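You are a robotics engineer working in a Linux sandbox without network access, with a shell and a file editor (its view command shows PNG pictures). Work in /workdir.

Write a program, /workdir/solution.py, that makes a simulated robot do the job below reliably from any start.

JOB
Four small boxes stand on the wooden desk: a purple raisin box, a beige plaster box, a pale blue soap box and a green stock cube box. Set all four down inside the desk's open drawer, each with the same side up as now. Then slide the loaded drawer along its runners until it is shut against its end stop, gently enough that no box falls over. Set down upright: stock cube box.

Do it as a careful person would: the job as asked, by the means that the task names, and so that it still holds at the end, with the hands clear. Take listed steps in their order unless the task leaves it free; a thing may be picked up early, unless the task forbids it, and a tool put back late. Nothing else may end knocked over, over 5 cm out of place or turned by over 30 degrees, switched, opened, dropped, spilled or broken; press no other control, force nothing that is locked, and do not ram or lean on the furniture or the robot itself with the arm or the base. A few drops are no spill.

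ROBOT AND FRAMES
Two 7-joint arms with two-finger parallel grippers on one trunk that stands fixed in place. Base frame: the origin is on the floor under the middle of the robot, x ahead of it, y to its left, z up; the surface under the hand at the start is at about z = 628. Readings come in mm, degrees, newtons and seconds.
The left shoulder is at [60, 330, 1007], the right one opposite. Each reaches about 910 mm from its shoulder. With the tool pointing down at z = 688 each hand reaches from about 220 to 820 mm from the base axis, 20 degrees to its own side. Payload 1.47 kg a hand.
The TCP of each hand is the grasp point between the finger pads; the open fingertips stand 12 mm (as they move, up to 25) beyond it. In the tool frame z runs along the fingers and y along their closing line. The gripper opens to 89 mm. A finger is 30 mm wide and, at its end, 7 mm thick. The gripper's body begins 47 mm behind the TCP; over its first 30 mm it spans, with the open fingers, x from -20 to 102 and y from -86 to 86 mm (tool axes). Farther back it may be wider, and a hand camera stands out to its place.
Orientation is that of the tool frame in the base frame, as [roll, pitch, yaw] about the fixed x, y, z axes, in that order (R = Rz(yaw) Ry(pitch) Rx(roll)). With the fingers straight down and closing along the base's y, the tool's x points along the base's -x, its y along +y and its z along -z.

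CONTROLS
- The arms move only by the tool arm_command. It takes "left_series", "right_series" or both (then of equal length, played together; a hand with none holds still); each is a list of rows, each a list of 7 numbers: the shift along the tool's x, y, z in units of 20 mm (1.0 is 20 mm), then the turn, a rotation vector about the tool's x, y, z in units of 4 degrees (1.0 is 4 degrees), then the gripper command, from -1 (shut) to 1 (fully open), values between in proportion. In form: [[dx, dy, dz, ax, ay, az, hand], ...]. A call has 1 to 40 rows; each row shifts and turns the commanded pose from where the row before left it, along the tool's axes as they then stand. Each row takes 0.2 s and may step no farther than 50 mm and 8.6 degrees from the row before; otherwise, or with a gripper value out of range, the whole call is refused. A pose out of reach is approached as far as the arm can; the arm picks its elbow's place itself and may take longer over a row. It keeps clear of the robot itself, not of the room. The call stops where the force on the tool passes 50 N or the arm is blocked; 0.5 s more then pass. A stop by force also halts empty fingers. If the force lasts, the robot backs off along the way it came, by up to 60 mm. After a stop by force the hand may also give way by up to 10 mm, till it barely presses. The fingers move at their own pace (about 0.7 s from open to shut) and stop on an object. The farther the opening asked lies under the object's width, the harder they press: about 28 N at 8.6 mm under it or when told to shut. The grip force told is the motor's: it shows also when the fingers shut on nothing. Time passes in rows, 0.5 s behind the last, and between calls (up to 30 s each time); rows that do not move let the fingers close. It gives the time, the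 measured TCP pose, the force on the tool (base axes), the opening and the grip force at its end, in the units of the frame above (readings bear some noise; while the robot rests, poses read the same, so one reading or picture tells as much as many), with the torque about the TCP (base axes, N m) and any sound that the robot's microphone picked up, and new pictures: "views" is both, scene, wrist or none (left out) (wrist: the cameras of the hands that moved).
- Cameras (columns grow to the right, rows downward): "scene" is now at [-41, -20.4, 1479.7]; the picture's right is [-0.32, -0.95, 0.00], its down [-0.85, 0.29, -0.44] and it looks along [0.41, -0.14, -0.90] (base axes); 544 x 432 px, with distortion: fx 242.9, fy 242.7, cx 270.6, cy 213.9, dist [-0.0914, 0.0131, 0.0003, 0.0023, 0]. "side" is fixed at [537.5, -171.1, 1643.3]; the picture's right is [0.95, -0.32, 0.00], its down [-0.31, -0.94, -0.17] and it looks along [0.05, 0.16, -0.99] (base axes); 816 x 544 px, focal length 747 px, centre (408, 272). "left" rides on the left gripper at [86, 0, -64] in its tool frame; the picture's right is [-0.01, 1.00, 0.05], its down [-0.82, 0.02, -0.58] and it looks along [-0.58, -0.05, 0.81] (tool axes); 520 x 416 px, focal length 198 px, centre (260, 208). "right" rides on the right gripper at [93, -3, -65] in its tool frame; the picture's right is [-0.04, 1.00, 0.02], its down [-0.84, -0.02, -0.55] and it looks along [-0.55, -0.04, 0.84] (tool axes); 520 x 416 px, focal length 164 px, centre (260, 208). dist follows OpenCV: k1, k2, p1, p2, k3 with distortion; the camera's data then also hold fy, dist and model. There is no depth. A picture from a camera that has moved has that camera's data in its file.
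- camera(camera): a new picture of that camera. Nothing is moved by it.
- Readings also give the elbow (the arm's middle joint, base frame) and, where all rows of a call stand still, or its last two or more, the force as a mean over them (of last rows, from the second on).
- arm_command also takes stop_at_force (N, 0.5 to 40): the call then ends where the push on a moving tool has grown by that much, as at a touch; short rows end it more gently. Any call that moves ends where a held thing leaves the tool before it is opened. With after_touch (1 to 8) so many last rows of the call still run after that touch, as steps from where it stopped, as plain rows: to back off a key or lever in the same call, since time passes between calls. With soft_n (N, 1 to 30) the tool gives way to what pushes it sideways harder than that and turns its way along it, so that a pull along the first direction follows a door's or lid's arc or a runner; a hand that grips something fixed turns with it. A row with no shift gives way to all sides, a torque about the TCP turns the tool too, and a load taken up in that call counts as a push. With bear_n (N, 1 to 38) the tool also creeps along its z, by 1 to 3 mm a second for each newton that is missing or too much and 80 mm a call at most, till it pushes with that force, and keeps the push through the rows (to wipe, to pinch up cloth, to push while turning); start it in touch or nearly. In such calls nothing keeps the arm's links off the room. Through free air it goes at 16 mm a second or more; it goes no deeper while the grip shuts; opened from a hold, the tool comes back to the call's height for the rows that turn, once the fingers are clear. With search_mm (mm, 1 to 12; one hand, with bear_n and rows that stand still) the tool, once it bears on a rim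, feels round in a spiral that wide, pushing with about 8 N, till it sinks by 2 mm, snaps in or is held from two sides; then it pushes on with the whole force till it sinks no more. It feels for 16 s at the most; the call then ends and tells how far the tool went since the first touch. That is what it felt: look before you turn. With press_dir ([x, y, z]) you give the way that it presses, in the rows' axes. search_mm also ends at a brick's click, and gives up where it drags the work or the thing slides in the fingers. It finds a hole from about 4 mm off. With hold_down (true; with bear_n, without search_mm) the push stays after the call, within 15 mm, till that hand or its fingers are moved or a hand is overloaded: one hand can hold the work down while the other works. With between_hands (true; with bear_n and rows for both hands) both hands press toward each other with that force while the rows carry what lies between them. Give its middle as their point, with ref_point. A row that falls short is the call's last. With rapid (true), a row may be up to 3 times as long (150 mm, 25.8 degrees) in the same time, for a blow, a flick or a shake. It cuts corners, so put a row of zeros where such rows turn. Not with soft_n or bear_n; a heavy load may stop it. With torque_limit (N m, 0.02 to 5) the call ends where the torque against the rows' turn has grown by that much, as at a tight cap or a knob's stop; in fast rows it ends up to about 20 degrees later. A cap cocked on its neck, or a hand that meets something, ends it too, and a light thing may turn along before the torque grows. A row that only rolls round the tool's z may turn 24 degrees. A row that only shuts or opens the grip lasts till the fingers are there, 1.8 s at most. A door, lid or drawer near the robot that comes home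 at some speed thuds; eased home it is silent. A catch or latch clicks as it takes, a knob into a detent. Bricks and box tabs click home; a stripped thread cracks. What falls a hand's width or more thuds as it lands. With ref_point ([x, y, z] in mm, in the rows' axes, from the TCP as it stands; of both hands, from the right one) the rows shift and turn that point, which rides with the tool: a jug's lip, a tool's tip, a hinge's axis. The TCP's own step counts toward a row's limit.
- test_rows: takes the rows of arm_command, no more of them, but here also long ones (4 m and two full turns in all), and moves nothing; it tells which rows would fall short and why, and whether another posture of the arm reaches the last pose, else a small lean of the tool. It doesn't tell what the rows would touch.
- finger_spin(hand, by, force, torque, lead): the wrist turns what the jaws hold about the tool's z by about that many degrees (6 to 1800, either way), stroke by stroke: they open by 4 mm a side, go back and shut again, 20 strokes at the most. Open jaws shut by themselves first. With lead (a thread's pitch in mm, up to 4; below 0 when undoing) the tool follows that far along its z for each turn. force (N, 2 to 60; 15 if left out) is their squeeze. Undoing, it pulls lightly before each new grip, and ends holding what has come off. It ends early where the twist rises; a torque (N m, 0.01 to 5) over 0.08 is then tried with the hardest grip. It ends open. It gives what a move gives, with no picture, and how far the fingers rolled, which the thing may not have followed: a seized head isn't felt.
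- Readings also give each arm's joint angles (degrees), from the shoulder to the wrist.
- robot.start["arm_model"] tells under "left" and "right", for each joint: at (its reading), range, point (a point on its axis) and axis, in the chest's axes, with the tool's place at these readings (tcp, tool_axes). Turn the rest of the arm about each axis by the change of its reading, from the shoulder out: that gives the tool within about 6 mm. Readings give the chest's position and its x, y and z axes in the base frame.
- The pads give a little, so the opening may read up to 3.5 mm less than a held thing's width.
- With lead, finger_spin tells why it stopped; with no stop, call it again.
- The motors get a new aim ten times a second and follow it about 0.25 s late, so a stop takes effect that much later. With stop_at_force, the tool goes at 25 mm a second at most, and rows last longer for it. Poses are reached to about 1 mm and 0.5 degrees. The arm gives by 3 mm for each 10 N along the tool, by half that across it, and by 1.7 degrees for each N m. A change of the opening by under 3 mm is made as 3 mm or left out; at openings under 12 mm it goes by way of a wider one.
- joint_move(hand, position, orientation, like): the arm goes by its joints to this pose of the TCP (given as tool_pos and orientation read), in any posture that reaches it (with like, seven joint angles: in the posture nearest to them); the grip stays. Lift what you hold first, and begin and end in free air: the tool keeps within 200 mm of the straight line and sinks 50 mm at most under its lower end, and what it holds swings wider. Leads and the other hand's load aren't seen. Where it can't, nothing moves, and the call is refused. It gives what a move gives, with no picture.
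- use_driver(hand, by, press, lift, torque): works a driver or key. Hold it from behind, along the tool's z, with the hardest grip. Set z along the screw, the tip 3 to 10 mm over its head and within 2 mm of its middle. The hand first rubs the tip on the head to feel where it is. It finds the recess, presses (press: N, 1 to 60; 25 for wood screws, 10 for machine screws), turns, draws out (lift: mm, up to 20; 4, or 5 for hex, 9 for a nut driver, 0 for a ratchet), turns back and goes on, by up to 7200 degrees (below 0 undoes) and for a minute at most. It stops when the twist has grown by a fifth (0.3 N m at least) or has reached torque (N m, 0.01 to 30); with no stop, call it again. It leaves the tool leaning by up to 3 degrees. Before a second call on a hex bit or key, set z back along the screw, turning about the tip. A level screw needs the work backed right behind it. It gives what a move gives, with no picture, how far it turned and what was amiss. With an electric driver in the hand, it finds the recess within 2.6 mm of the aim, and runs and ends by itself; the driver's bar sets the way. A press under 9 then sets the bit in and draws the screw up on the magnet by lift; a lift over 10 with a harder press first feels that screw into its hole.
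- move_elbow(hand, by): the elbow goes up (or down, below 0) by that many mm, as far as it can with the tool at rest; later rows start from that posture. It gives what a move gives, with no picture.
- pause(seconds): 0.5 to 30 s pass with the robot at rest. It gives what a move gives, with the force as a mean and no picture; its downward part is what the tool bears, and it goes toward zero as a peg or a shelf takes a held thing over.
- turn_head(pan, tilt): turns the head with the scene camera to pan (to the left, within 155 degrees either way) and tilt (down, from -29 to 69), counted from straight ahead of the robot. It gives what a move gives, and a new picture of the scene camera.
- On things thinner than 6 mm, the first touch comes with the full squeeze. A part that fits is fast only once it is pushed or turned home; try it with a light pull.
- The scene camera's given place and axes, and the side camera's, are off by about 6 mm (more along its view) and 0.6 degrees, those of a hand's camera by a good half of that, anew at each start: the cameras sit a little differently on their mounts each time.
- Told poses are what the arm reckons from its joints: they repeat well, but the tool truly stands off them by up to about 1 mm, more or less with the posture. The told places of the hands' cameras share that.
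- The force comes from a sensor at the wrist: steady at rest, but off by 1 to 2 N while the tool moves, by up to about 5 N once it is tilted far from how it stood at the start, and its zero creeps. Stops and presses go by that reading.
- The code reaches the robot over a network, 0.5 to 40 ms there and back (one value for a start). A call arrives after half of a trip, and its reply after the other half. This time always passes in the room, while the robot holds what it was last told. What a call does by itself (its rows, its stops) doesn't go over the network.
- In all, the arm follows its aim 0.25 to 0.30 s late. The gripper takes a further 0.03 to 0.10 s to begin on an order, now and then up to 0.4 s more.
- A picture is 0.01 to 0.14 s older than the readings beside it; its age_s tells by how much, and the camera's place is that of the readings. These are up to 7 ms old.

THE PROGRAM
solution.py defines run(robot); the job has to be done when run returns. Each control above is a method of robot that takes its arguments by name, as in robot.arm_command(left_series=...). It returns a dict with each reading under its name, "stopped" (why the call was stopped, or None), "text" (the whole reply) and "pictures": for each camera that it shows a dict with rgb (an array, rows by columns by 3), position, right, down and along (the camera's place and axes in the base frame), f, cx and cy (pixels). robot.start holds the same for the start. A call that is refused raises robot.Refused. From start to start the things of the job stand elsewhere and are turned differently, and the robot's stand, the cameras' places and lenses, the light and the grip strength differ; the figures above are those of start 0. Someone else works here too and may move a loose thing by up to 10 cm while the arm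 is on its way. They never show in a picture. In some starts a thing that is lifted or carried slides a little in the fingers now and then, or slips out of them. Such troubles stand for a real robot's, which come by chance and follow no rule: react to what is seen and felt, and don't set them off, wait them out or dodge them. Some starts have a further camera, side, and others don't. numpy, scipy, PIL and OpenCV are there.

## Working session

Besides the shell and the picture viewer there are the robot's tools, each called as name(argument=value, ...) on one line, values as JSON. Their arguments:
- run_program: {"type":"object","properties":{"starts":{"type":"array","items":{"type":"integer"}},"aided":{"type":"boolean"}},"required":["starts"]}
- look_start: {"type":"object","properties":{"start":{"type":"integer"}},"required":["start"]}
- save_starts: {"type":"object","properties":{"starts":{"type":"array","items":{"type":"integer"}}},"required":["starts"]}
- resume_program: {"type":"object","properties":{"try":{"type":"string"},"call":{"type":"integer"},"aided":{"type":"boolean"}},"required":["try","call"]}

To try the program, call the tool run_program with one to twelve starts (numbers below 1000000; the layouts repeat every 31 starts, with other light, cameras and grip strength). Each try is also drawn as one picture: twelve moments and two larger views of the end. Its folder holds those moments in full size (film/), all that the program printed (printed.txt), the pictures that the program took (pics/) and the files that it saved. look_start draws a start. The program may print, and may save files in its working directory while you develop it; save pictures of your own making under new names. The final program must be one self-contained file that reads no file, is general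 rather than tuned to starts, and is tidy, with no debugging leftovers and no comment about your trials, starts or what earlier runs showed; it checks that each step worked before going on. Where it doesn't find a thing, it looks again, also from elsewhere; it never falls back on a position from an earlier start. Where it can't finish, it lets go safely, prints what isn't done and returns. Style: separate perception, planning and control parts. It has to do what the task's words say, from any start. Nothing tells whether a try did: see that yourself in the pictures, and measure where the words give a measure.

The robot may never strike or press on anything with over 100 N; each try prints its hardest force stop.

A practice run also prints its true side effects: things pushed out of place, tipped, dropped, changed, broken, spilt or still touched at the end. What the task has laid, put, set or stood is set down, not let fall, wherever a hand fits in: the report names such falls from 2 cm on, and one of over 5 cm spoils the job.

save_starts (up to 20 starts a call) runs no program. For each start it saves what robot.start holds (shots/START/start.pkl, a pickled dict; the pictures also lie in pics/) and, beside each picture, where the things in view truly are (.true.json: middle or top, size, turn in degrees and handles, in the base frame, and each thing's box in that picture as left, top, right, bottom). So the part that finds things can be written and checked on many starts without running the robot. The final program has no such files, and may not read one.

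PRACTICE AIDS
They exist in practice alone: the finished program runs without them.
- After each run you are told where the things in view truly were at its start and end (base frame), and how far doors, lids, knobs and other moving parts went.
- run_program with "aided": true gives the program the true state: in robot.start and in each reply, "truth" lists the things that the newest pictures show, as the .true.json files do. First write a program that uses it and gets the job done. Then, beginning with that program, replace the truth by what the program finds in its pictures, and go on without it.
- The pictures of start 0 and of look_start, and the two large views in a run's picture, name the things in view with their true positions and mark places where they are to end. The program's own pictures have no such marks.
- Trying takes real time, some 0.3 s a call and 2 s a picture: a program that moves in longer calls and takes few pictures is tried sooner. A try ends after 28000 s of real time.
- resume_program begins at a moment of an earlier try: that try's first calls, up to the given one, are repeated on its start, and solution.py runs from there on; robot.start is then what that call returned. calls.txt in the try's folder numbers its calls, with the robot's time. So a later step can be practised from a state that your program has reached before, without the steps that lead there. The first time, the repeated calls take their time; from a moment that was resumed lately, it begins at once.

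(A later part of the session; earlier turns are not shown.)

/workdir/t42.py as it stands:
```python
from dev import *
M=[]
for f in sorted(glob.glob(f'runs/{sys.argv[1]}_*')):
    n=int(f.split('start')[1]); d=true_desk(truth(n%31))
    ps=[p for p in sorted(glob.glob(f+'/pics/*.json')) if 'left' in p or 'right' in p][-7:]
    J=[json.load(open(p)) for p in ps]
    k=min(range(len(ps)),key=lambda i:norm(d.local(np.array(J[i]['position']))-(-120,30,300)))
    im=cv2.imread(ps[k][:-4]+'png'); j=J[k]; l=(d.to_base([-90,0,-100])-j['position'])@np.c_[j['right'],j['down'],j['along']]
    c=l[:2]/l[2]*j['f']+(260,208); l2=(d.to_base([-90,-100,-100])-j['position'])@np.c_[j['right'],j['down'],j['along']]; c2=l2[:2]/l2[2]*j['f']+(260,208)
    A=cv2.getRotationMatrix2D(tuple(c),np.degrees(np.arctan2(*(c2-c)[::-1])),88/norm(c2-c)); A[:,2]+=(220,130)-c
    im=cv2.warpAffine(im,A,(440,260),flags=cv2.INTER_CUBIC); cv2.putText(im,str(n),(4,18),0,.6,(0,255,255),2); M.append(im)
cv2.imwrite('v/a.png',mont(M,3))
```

run_program(starts=[424,425,426,427,428,429,430,431,432,433])

```text
start 424: the program ran to its end; ended at 263 s after 131 calls; force stops 0; side effects: none; picture: runs/031_start424/film.png
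truly, at the start (base frame, mm): box of raisins middle [893.0, -70.0, 757.0], turned -160.0 degrees; inside of the left desk drawer top [799.0, -286.0, 638.0], turned -49.0 degrees; box of plasters middle [826.0, -146.0, 759.0], turned 135.0 degrees; soap box middle [877.0, -227.0, 761.0], turned 41.0 degrees; stock cube box middle [766.0, -49.0, 771.0], turned 49.0 degrees; left desk drawer middle [792.0, -291.0, 653.0], slid to 232.9 (shut 0.0, open 300.0)
truly, at the end (base frame, mm): box of raisins middle [903.0, -77.0, 649.0], turned -94.0 degrees; box of plasters middle [992.0, -222.0, 651.0], turned 161.0 degrees; soap box middle [891.0, -169.0, 653.0], turned -93.0 degrees; stock cube box middle [813.0, -97.0, 663.0], turned 41.0 degrees; left desk drawer middle [968.0, -138.0, 653.0], slid to -0.0 (shut 0.0, open 300.0); living room door lever middle [370.0, 607.0, 1027.0], turned to -0.0 degrees (shut 0.0, open 40.0)
truly, parts that move: left desk drawer slides from 0 (shut) to 300 (open) mm: 232.9 at the start, -0 to 232.9 on the way, -0 at the end; living room door lever turns from 0 (shut) to 40 (open) degrees: -0 at the start, -0 to -0 on the way, -0 at the end
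All four boxes are in the shut drawer.

start 425: the program ran to its end; ended at 259 s after 132 calls; force stops 0; side effects: none; picture: runs/031_start425/film.png
truly, at the start (base frame, mm): box of raisins middle [690.0, 543.0, 759.0], turned 20.0 degrees; inside of the left desk drawer top [736.0, 228.0, 640.0], turned -1.0 degrees; box of plasters middle [611.0, 435.0, 760.0], turned -91.0 degrees; soap box middle [745.0, 385.0, 763.0], turned 89.0 degrees; stock cube box middle [512.0, 462.0, 773.0], turned -31.0 degrees; left desk drawer middle [735.0, 219.0, 655.0], slid to 292.2 (shut 0.0, open 300.0)
truly, at the end (base frame, mm): box of raisins middle [716.0, 541.0, 651.0], turned -91.0 degrees; box of plasters middle [653.0, 447.0, 652.0], turned -136.0 degrees; soap box middle [828.0, 501.0, 655.0], turned 14.0 degrees; stock cube box middle [747.0, 442.0, 665.0], turned -90.0 degrees; left desk drawer middle [740.0, 511.0, 655.0], slid to -0.0 (shut 0.0, open 300.0)
truly, parts that move: left desk drawer slides from 0 (shut) to 300 (open) mm: 292.2 at the start, -0 to 292.2 on the way, -0 at the end
All four boxes are in the shut drawer.

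start 426: the program ran to its end; ended at 388 s after 182 calls; force stops 0; side effects: kraft bag was pushed out of place; picture: runs/031_start426/film.png
truly, at the start (base frame, mm): box of raisins middle [763.0, 125.0, 755.0], turned 67.0 degrees; inside of the left desk drawer top [651.0, -101.0, 636.0], turned -46.0 degrees; box of plasters middle [699.0, 46.0, 756.0], turned 48.0 degrees; soap box middle [703.0, -61.0, 759.0], turned 44.0 degrees; stock cube box middle [595.0, 102.0, 769.0], turned 151.0 degrees; left desk drawer middle [645.0, -107.0, 651.0], slid to 200.0 (shut 0.0, open 300.0)
truly, at the end (base frame, mm): box of raisins middle [634.0, 32.0, 647.0], turned -46.0 degrees; box of plasters middle [822.0, -98.0, 648.0], turned -16.0 degrees; soap box middle [737.0, 13.0, 651.0], turned 44.0 degrees; stock cube box middle [686.0, 80.0, 661.0], turned 44.0 degrees; left desk drawer middle [789.0, 32.0, 651.0], slid to -0.0 (shut 0.0, open 300.0)
truly, parts that move: left desk drawer slides from 0 (shut) to 300 (open) mm: 200 at the start, -0 to 200 on the way, -0 at the end
Looking again, as the plaster box does not show where it was expected.
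All four boxes are in the shut drawer.

start 427: the program ran to its end; ended at 348 s after 179 calls; force stops 0; side effects: none; picture: runs/031_start427/film.png
truly, at the start (base frame, mm): box of raisins middle [683.0, 85.0, 755.0], turned -88.0 degrees; inside of the left desk drawer top [503.0, -116.0, 636.0], turned -90.0 degrees; box of plasters middle [776.0, 83.0, 756.0], turned 72.0 degrees; soap box middle [625.0, -123.0, 759.0], turned 0.0 degrees; stock cube box middle [728.0, -84.0, 769.0], turned -78.0 degrees; left desk drawer middle [495.0, -116.0, 650.0], slid to 256.3 (shut 0.0, open 300.0); speaker middle [705.0, -202.0, 809.0], turned -82.0 degrees; storage box lid middle [720.0, -397.0, 900.0], turned -90.0 degrees; storage box middle [720.0, -397.0, 819.0], turned -90.0 degrees
truly, at the end (base frame, mm): box of raisins middle [674.0, -66.0, 647.0], turned -15.0 degrees; box of plasters middle [679.0, -174.0, 648.0], turned 121.0 degrees; soap box middle [714.0, 15.0, 651.0], turned -90.0 degrees; stock cube box middle [767.0, -125.0, 661.0], turned 45.0 degrees; left desk drawer middle [751.0, -115.0, 650.0], slid to -0.0 (shut 0.0, open 300.0); storage box lid middle [720.0, -397.0, 900.0], turned -90.0 degrees
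truly, parts that move: left desk drawer slides from 0 (shut) to 300 (open) mm: 256.3 at the start, -0 to 256.3 on the way, -0 at the end
Looking again, as no box can be gripped and given a place.
All four boxes are in the shut drawer.

start 428: the program ran to its end; ended at 297 s after 149 calls; force stops 0; side effects: none; picture: runs/031_start428/film.png
truly, at the start (base frame, mm): box of raisins middle [517.0, 520.0, 759.0], turned -18.0 degrees; inside of the left desk drawer top [781.0, 384.0, 640.0], turned 7.0 degrees; box of plasters middle [675.0, 493.0, 760.0], turned 22.0 degrees; soap box middle [771.0, 529.0, 763.0], turned 97.0 degrees; stock cube box middle [606.0, 605.0, 773.0], turned 64.0 degrees; left desk drawer middle [781.0, 376.0, 655.0], slid to 279.7 (shut 0.0, open 300.0)
truly, at the end (base frame, mm): box of raisins middle [700.0, 559.0, 651.0], turned -69.0 degrees; box of plasters middle [649.0, 655.0, 652.0], turned -84.0 degrees; soap box middle [780.0, 615.0, 655.0], turned 7.0 degrees; stock cube box middle [618.0, 548.0, 665.0], turned 96.0 degrees; left desk drawer middle [749.0, 654.0, 655.0], slid to -0.0 (shut 0.0, open 300.0)
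truly, parts that move: left desk drawer slides from 0 (shut) to 300 (open) mm: 279.7 at the start, -0 to 279.7 on the way, -0 at the end
Looking again, as the plaster box does not show where it was expected.
All four boxes are in the shut drawer.

start 429: the program ran to its end; ended at 419 s after 222 calls; force stops 0; side effects: none; picture: runs/031_start429/film.png
truly, at the start (base frame, mm): box of raisins middle [670.0, 190.0, 747.0], turned -162.0 degrees; inside of the left desk drawer top [534.0, -21.0, 628.0], turned -86.0 degrees; box of plasters middle [798.0, 44.0, 748.0], turned 80.0 degrees; soap box middle [695.0, 27.0, 751.0], turned -83.0 degrees; stock cube box middle [737.0, 190.0, 761.0], turned 86.0 degrees; left desk drawer middle [525.0, -22.0, 643.0], slid to 294.2 (shut 0.0, open 300.0); storage box lid middle [806.0, -286.0, 892.0], turned -86.0 degrees; speaker middle [787.0, -93.0, 801.0], turned -82.0 degrees
truly, at the end (base frame, mm): box of raisins middle [777.0, 101.0, 639.0], turned -176.0 degrees; box of plasters middle [768.0, 5.0, 640.0], turned 94.0 degrees; soap box middle [779.0, -128.0, 643.0], turned -86.0 degrees; stock cube box middle [849.0, -54.0, 653.0], turned 94.0 degrees; left desk drawer middle [819.0, -2.0, 643.0], slid to -0.0 (shut 0.0, open 300.0)
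truly, parts that move: left desk drawer slides from 0 (shut) to 300 (open) mm: 294.2 at the start, -0 to 294.2 on the way, -0 at the end
Looking again, as the raisin box slipped out of the fingers.
Looking again, as the soap box slipped out of the fingers.
All four boxes are in the shut drawer.

start 430: the program ran to its end; ended at 280 s after 135 calls; force stops 0; side effects: none; picture: runs/031_start430/film.png
truly, at the start (base frame, mm): box of raisins middle [847.0, 199.0, 742.0], turned 31.0 degrees; inside of the left desk drawer top [573.0, -40.0, 623.0], turned -84.0 degrees; box of plasters middle [816.0, 35.0, 743.0], turned 101.0 degrees; soap box middle [681.0, 22.0, 746.0], turned 90.0 degrees; stock cube box middle [692.0, 141.0, 756.0], turned 103.0 degrees; left desk drawer middle [564.0, -41.0, 638.0], slid to 210.2 (shut 0.0, open 300.0); speaker middle [738.0, -104.0, 796.0], turned -85.0 degrees; storage box lid middle [773.0, -301.0, 887.0], turned -84.0 degrees; storage box middle [773.0, -301.0, 806.0], turned -84.0 degrees
truly, at the end (base frame, mm): box of raisins middle [736.0, -60.0, 634.0], turned 37.0 degrees; box of plasters middle [718.0, 30.0, 635.0], turned 125.0 degrees; soap box middle [743.0, -149.0, 638.0], turned 156.0 degrees; stock cube box middle [671.0, 101.0, 648.0], turned 51.0 degrees; left desk drawer middle [773.0, -18.0, 638.0], slid to -0.0 (shut 0.0, open 300.0)
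truly, parts that move: left desk drawer slides from 0 (shut) to 300 (open) mm: 210.2 at the start, -0 to 210.2 on the way, -0 at the end; right desk drawer slides from 0 (shut) to 300 (open) mm: -0 at the start, -0 to -0 on the way, -0 at the end
All four boxes are in the shut drawer.

start 431: the program ran to its end; ended at 270 s after 134 calls; force stops 0; side effects: none; picture: runs/031_start431/film.png
truly, at the start (base frame, mm): box of raisins middle [820.0, -103.0, 761.0], turned 88.0 degrees; inside of the left desk drawer top [681.0, -353.0, 642.0], turned -49.0 degrees; box of plasters middle [639.0, -77.0, 762.0], turned -102.0 degrees; soap box middle [752.0, -234.0, 765.0], turned 87.0 degrees; stock cube box middle [789.0, 19.0, 775.0], turned 28.0 degrees; left desk drawer middle [675.0, -359.0, 657.0], slid to 291.7 (shut 0.0, open 300.0)
truly, at the end (base frame, mm): box of raisins middle [965.0, -310.0, 653.0], turned 42.0 degrees; box of plasters middle [864.0, -107.0, 654.0], turned -139.0 degrees; soap box middle [884.0, -274.0, 657.0], turned 41.0 degrees; stock cube box middle [963.0, -202.0, 667.0], turned -4.0 degrees; left desk drawer middle [894.0, -167.0, 657.0], slid to -0.0 (shut 0.0, open 300.0); living room door lever middle [295.0, 577.0, 1030.0], turned to -0.0 degrees (shut 0.0, open 40.0)
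truly, parts that move: left desk drawer slides from 0 (shut) to 300 (open) mm: 291.7 at the start, -0 to 291.7 on the way, -0 at the end; living room door lever turns from 0 (shut) to 40 (open) degrees: -0 at the start, -0 to -0 on the way, -0 at the end
All four boxes are in the shut drawer.

start 432: the program ran to its end; ended at 350 s after 179 calls; force stops 0; side effects: none; picture: runs/031_start432/film.png
truly, at the start (base frame, mm): box of raisins middle [384.0, 705.0, 745.0], turned 90.0 degrees; inside of the left desk drawer top [483.0, 431.0, 626.0], turned -42.0 degrees; box of plasters middle [562.0, 644.0, 747.0], turned -150.0 degrees; soap box middle [567.0, 516.0, 749.0], turned 48.0 degrees; stock cube box middle [500.0, 743.0, 759.0], turned -110.0 degrees; left desk drawer middle [477.0, 425.0, 641.0], slid to 253.9 (shut 0.0, open 300.0)
truly, at the end (base frame, mm): box of raisins middle [618.0, 616.0, 637.0], turned 48.0 degrees; box of plasters middle [640.0, 525.0, 639.0], turned -131.0 degrees; soap box middle [522.0, 670.0, 641.0], turned 138.0 degrees; stock cube box middle [714.0, 471.0, 651.0], turned -42.0 degrees; left desk drawer middle [646.0, 615.0, 641.0], slid to -0.0 (shut 0.0, open 300.0)
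truly, parts that move: left desk drawer slides from 0 (shut) to 300 (open) mm: 253.9 at the start, -0 to 253.9 on the way, -0 at the end
Looking again, as the stock cube box slipped out of the fingers.
All four boxes are in the shut drawer.

start 433: the program ran to its end; ended at 379 s after 186 calls; force stops 0; side effects: none; picture: runs/031_start433/film.png
truly, at the start (base frame, mm): box of raisins middle [673.0, -40.0, 760.0], turned 69.0 degrees; inside of the left desk drawer top [765.0, -211.0, 641.0], turned -45.0 degrees; box of plasters middle [845.0, 115.0, 762.0], turned 26.0 degrees; soap box middle [816.0, -170.0, 764.0], turned 45.0 degrees; stock cube box middle [769.0, -87.0, 774.0], turned 45.0 degrees; left desk drawer middle [759.0, -217.0, 656.0], slid to 200.0 (shut 0.0, open 300.0)
truly, at the end (base frame, mm): box of raisins middle [862.0, -166.0, 652.0], turned 45.0 degrees; box of plasters middle [783.0, -34.0, 654.0], turned 45.0 degrees; soap box middle [931.0, -222.0, 656.0], turned 45.0 degrees; stock cube box middle [827.0, -104.0, 666.0], turned 45.0 degrees; left desk drawer middle [900.0, -76.0, 656.0], slid to -0.0 (shut 0.0, open 300.0)
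truly, parts that move: left desk drawer slides from 0 (shut) to 300 (open) mm: 200 at the start, -0 to 200 on the way, -0 at the end
Looking again, as the soap box slipped out of the fingers.
All four boxes are in the shut drawer.
```

```bash
cd /workdir && python t42.py 030 && cp v/a.png v/m030.png && python t42.py 031 && cp v/a.png v/m031.png && ls runs/031_start426 runs/031_start426/film && ls -d runs/*_start{23,54,147,178,209,333,364,426} 2>/dev/null | while read d; do echo $d $(tail -1 $d/calls.txt | cut -c1-80); done
```

```text
runs/031_start426:
calls.txt
film
film.png
pics
printed.txt
solution.py

runs/031_start426/film:
00_0s.png
01_17s.png
02_43s.png
03_74s.png
04_93s.png
05_112s.png
06_144s.png
07_183s.png
08_227s.png
09_289s.png
10_348s.png
11_388s.png
runs/011_start147 193 348.5 s joint_move
runs/012_start147 25 367.4 s camera
runs/013_start147 301 344.1 s camera
runs/014_start147 41 342.1 s arm_command
runs/014_start23 41 344.0 s arm_command
runs/014_start54 41 344.0 s arm_command
runs/015_start147 98 158.4 s camera
runs/015_start23 90 128.1 s camera
runs/016_start147 386 386.0 s camera
runs/017_start147 50 308.1 s camera
runs/018_start178 140 274.1 s joint_move
runs/019_start147 254 177.3 s camera
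runs/019_start178 254 177.6 s camera
runs/020_start147 193 397.1 s joint_move
runs/020_start178 172 353.5 s joint_move
runs/020_start209 178 368.6 s joint_move
runs/021_start147 869 1607.1 s joint_move
runs/021_start209 355 954.1 s joint_move
runs/025_start333 134 262.7 s joint_move
runs/028_start364 177 339.2 s joint_move
runs/031_start426 182 388.1 s joint_move
```

View /workdir/v/m030.png

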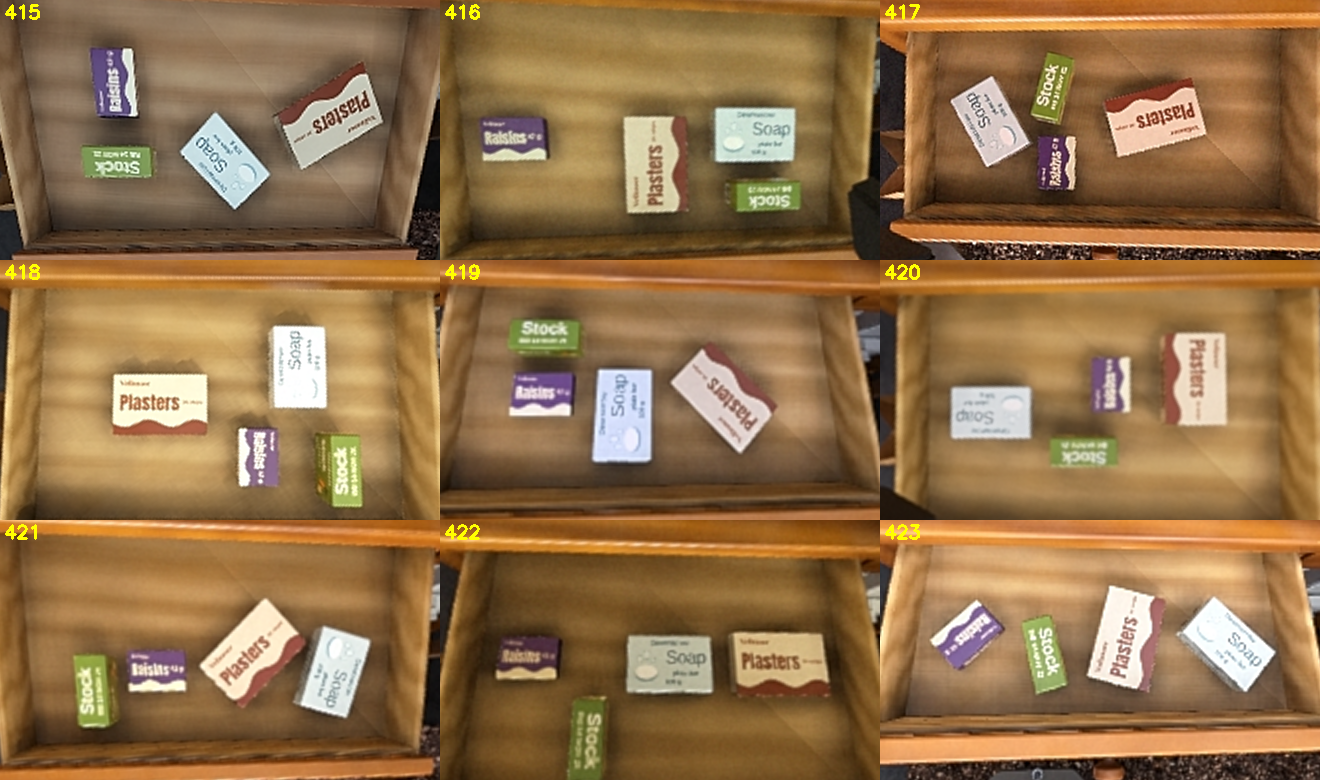

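View /workdir/v/m031.png

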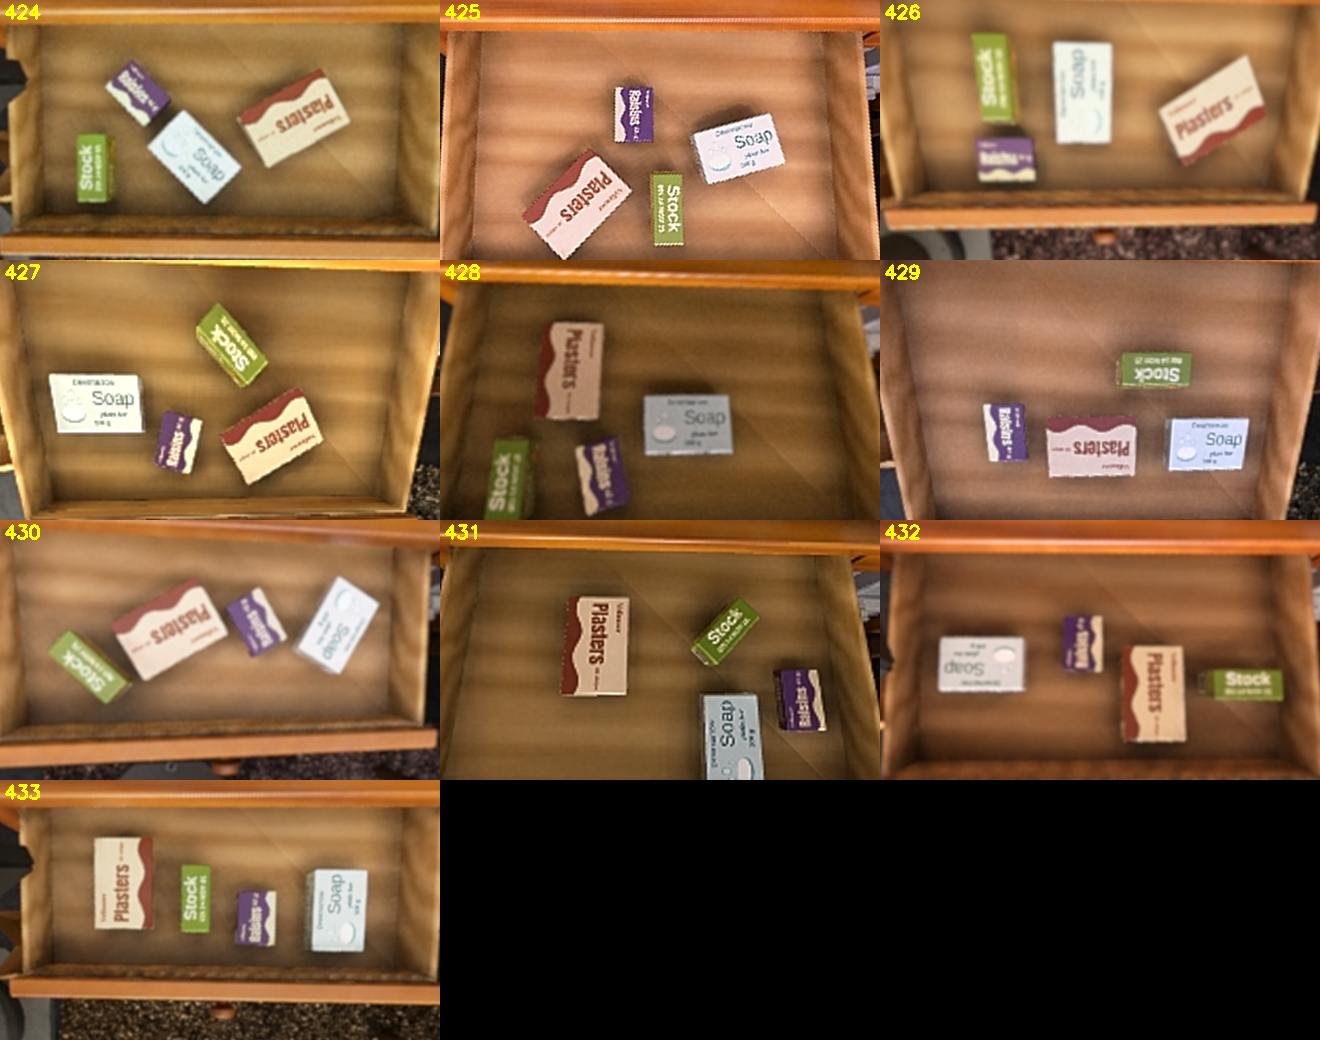

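View /workdir/runs/031_start426/film.png

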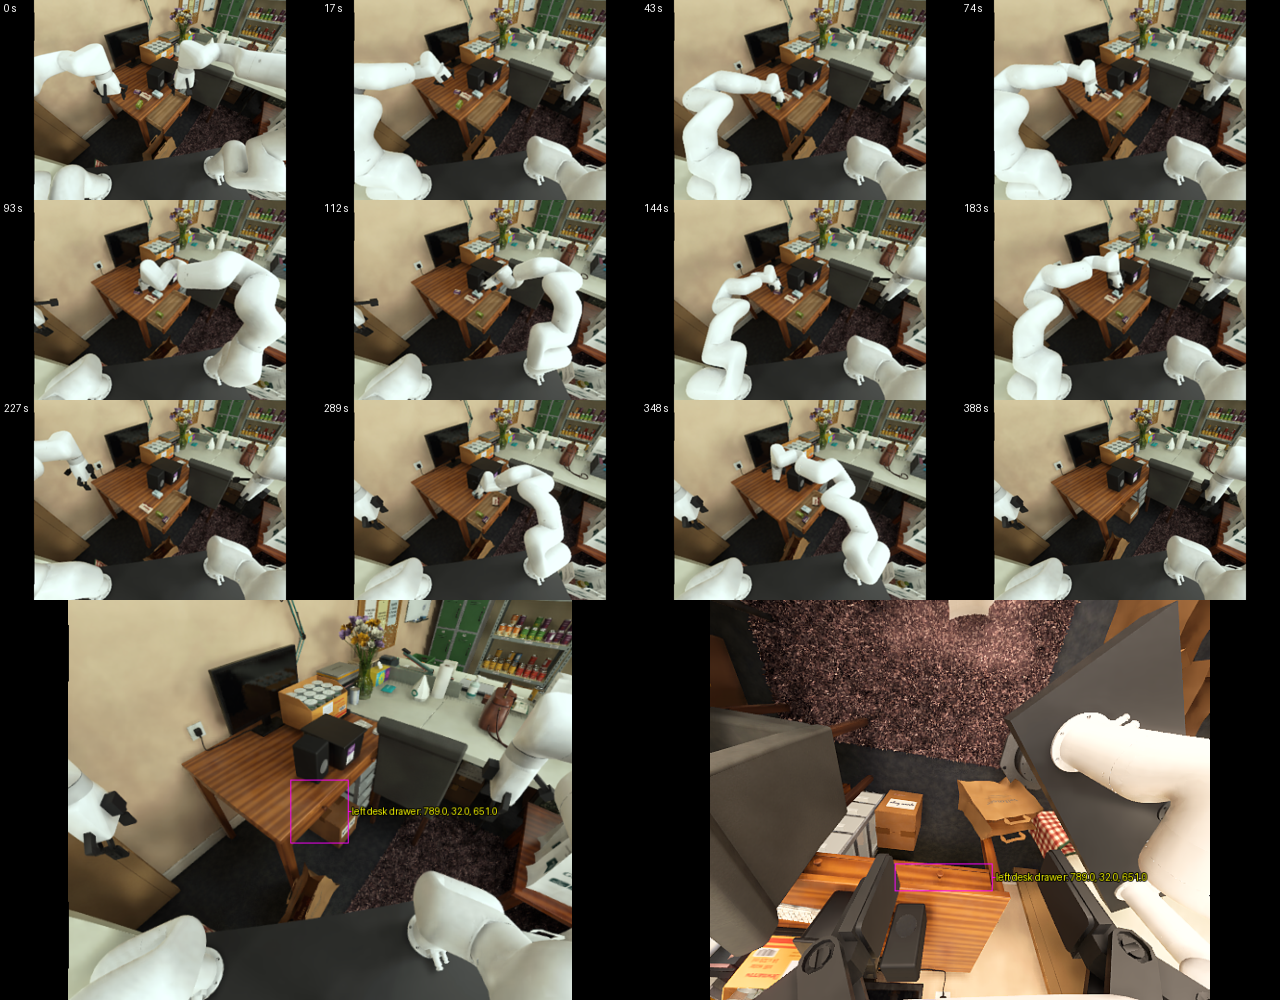

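```bash
cd /workdir && cat > t60.py <<'E'
import cv2,glob,sys,numpy as np
M=[]
for f in sorted(glob.glob(sys.argv[1]+'/film/*.png')):
    im=cv2.imread(f); h,w=im.shape[:2]
    c=im[int(h*.58):int(h*.86),int(w*.38):int(w*.62)]
    c=cv2.resize(c,(330,300),interpolation=cv2.INTER_CUBIC); c=np.uint8(255*(c/255)**.6)
    cv2.putText(c,f.split('_')[-1][:-4],(4,18),0,.6,(0,255,255),2); M.append(c)
cv2.imwrite('v/bag426.png',np.vstack([np.hstack(M[i:i+4]) for i in (0,4,8)]))
E
python t60.py runs/031_start426; head -20 runs/031_start426/calls.txt
```

```text
1 5.5 s joint_move
2 7.2 s joint_move
3 10.5 s joint_move
4 11.5 s pause
5 11.5 s camera
6 13.1 s joint_move
7 14.1 s pause
8 14.1 s camera
9 16.6 s joint_move
10 17.6 s pause
11 17.6 s camera
12 29.6 s joint_move
13 30.6 s pause
14 30.6 s camera
15 32.5 s arm_command
16 33.2 s arm_command
17 37.6 s arm_command
18 38.6 s pause
19 38.6 s camera
20 40.3 s arm_command
```

View /workdir/v/bag426.png

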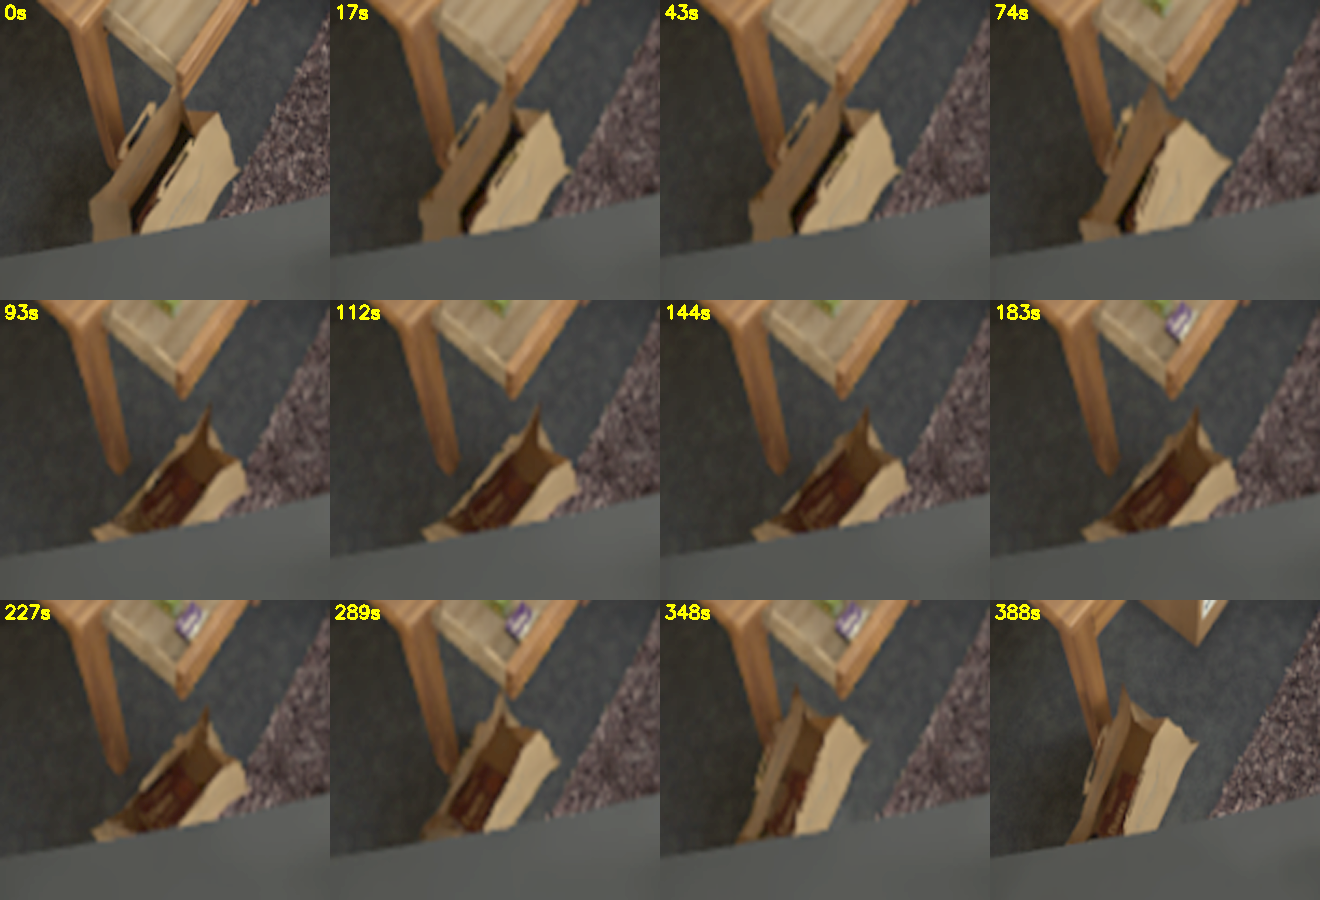

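```bash
cd /workdir && for d in runs/029_* runs/030_* runs/031_*; do cmp -s solution.py $d/solution.py || echo "differs $d"; done; echo compared
grep -niE "trial|earlier run|layout|debug|todo|start [0-9]|aided|truth|dev_|say\(|open\(|imread|imwrite" solution.py
echo "--- incidents"; for k in "slipped out" "met something" "does not show" "no box can" "Giving up" "Not done" "left where"; do echo "$k: $(cat runs/0{29,30,31}_*/printed.txt | grep -c "$k") times in: $(grep -l "$k" runs/0{29,30,31}_*/printed.txt | sed 's/.*start\([0-9]*\).*/\1/' | xargs)"; done; python -m pyflakes solution.py 2>&1 | head -5
```

```text
compared
--- incidents
slipped out: 7 times in: 407 411 429 432 433
met something: 2 times in: 413 423
does not show: 13 times in: 405 407 410 412 414 415 417 421 422 426 428
no box can: 1 times in: 427
Giving up: 0 times in: 
Not done: 0 times in: 
left where: 0 times in: 
python3.13: No module named pyflakes
```

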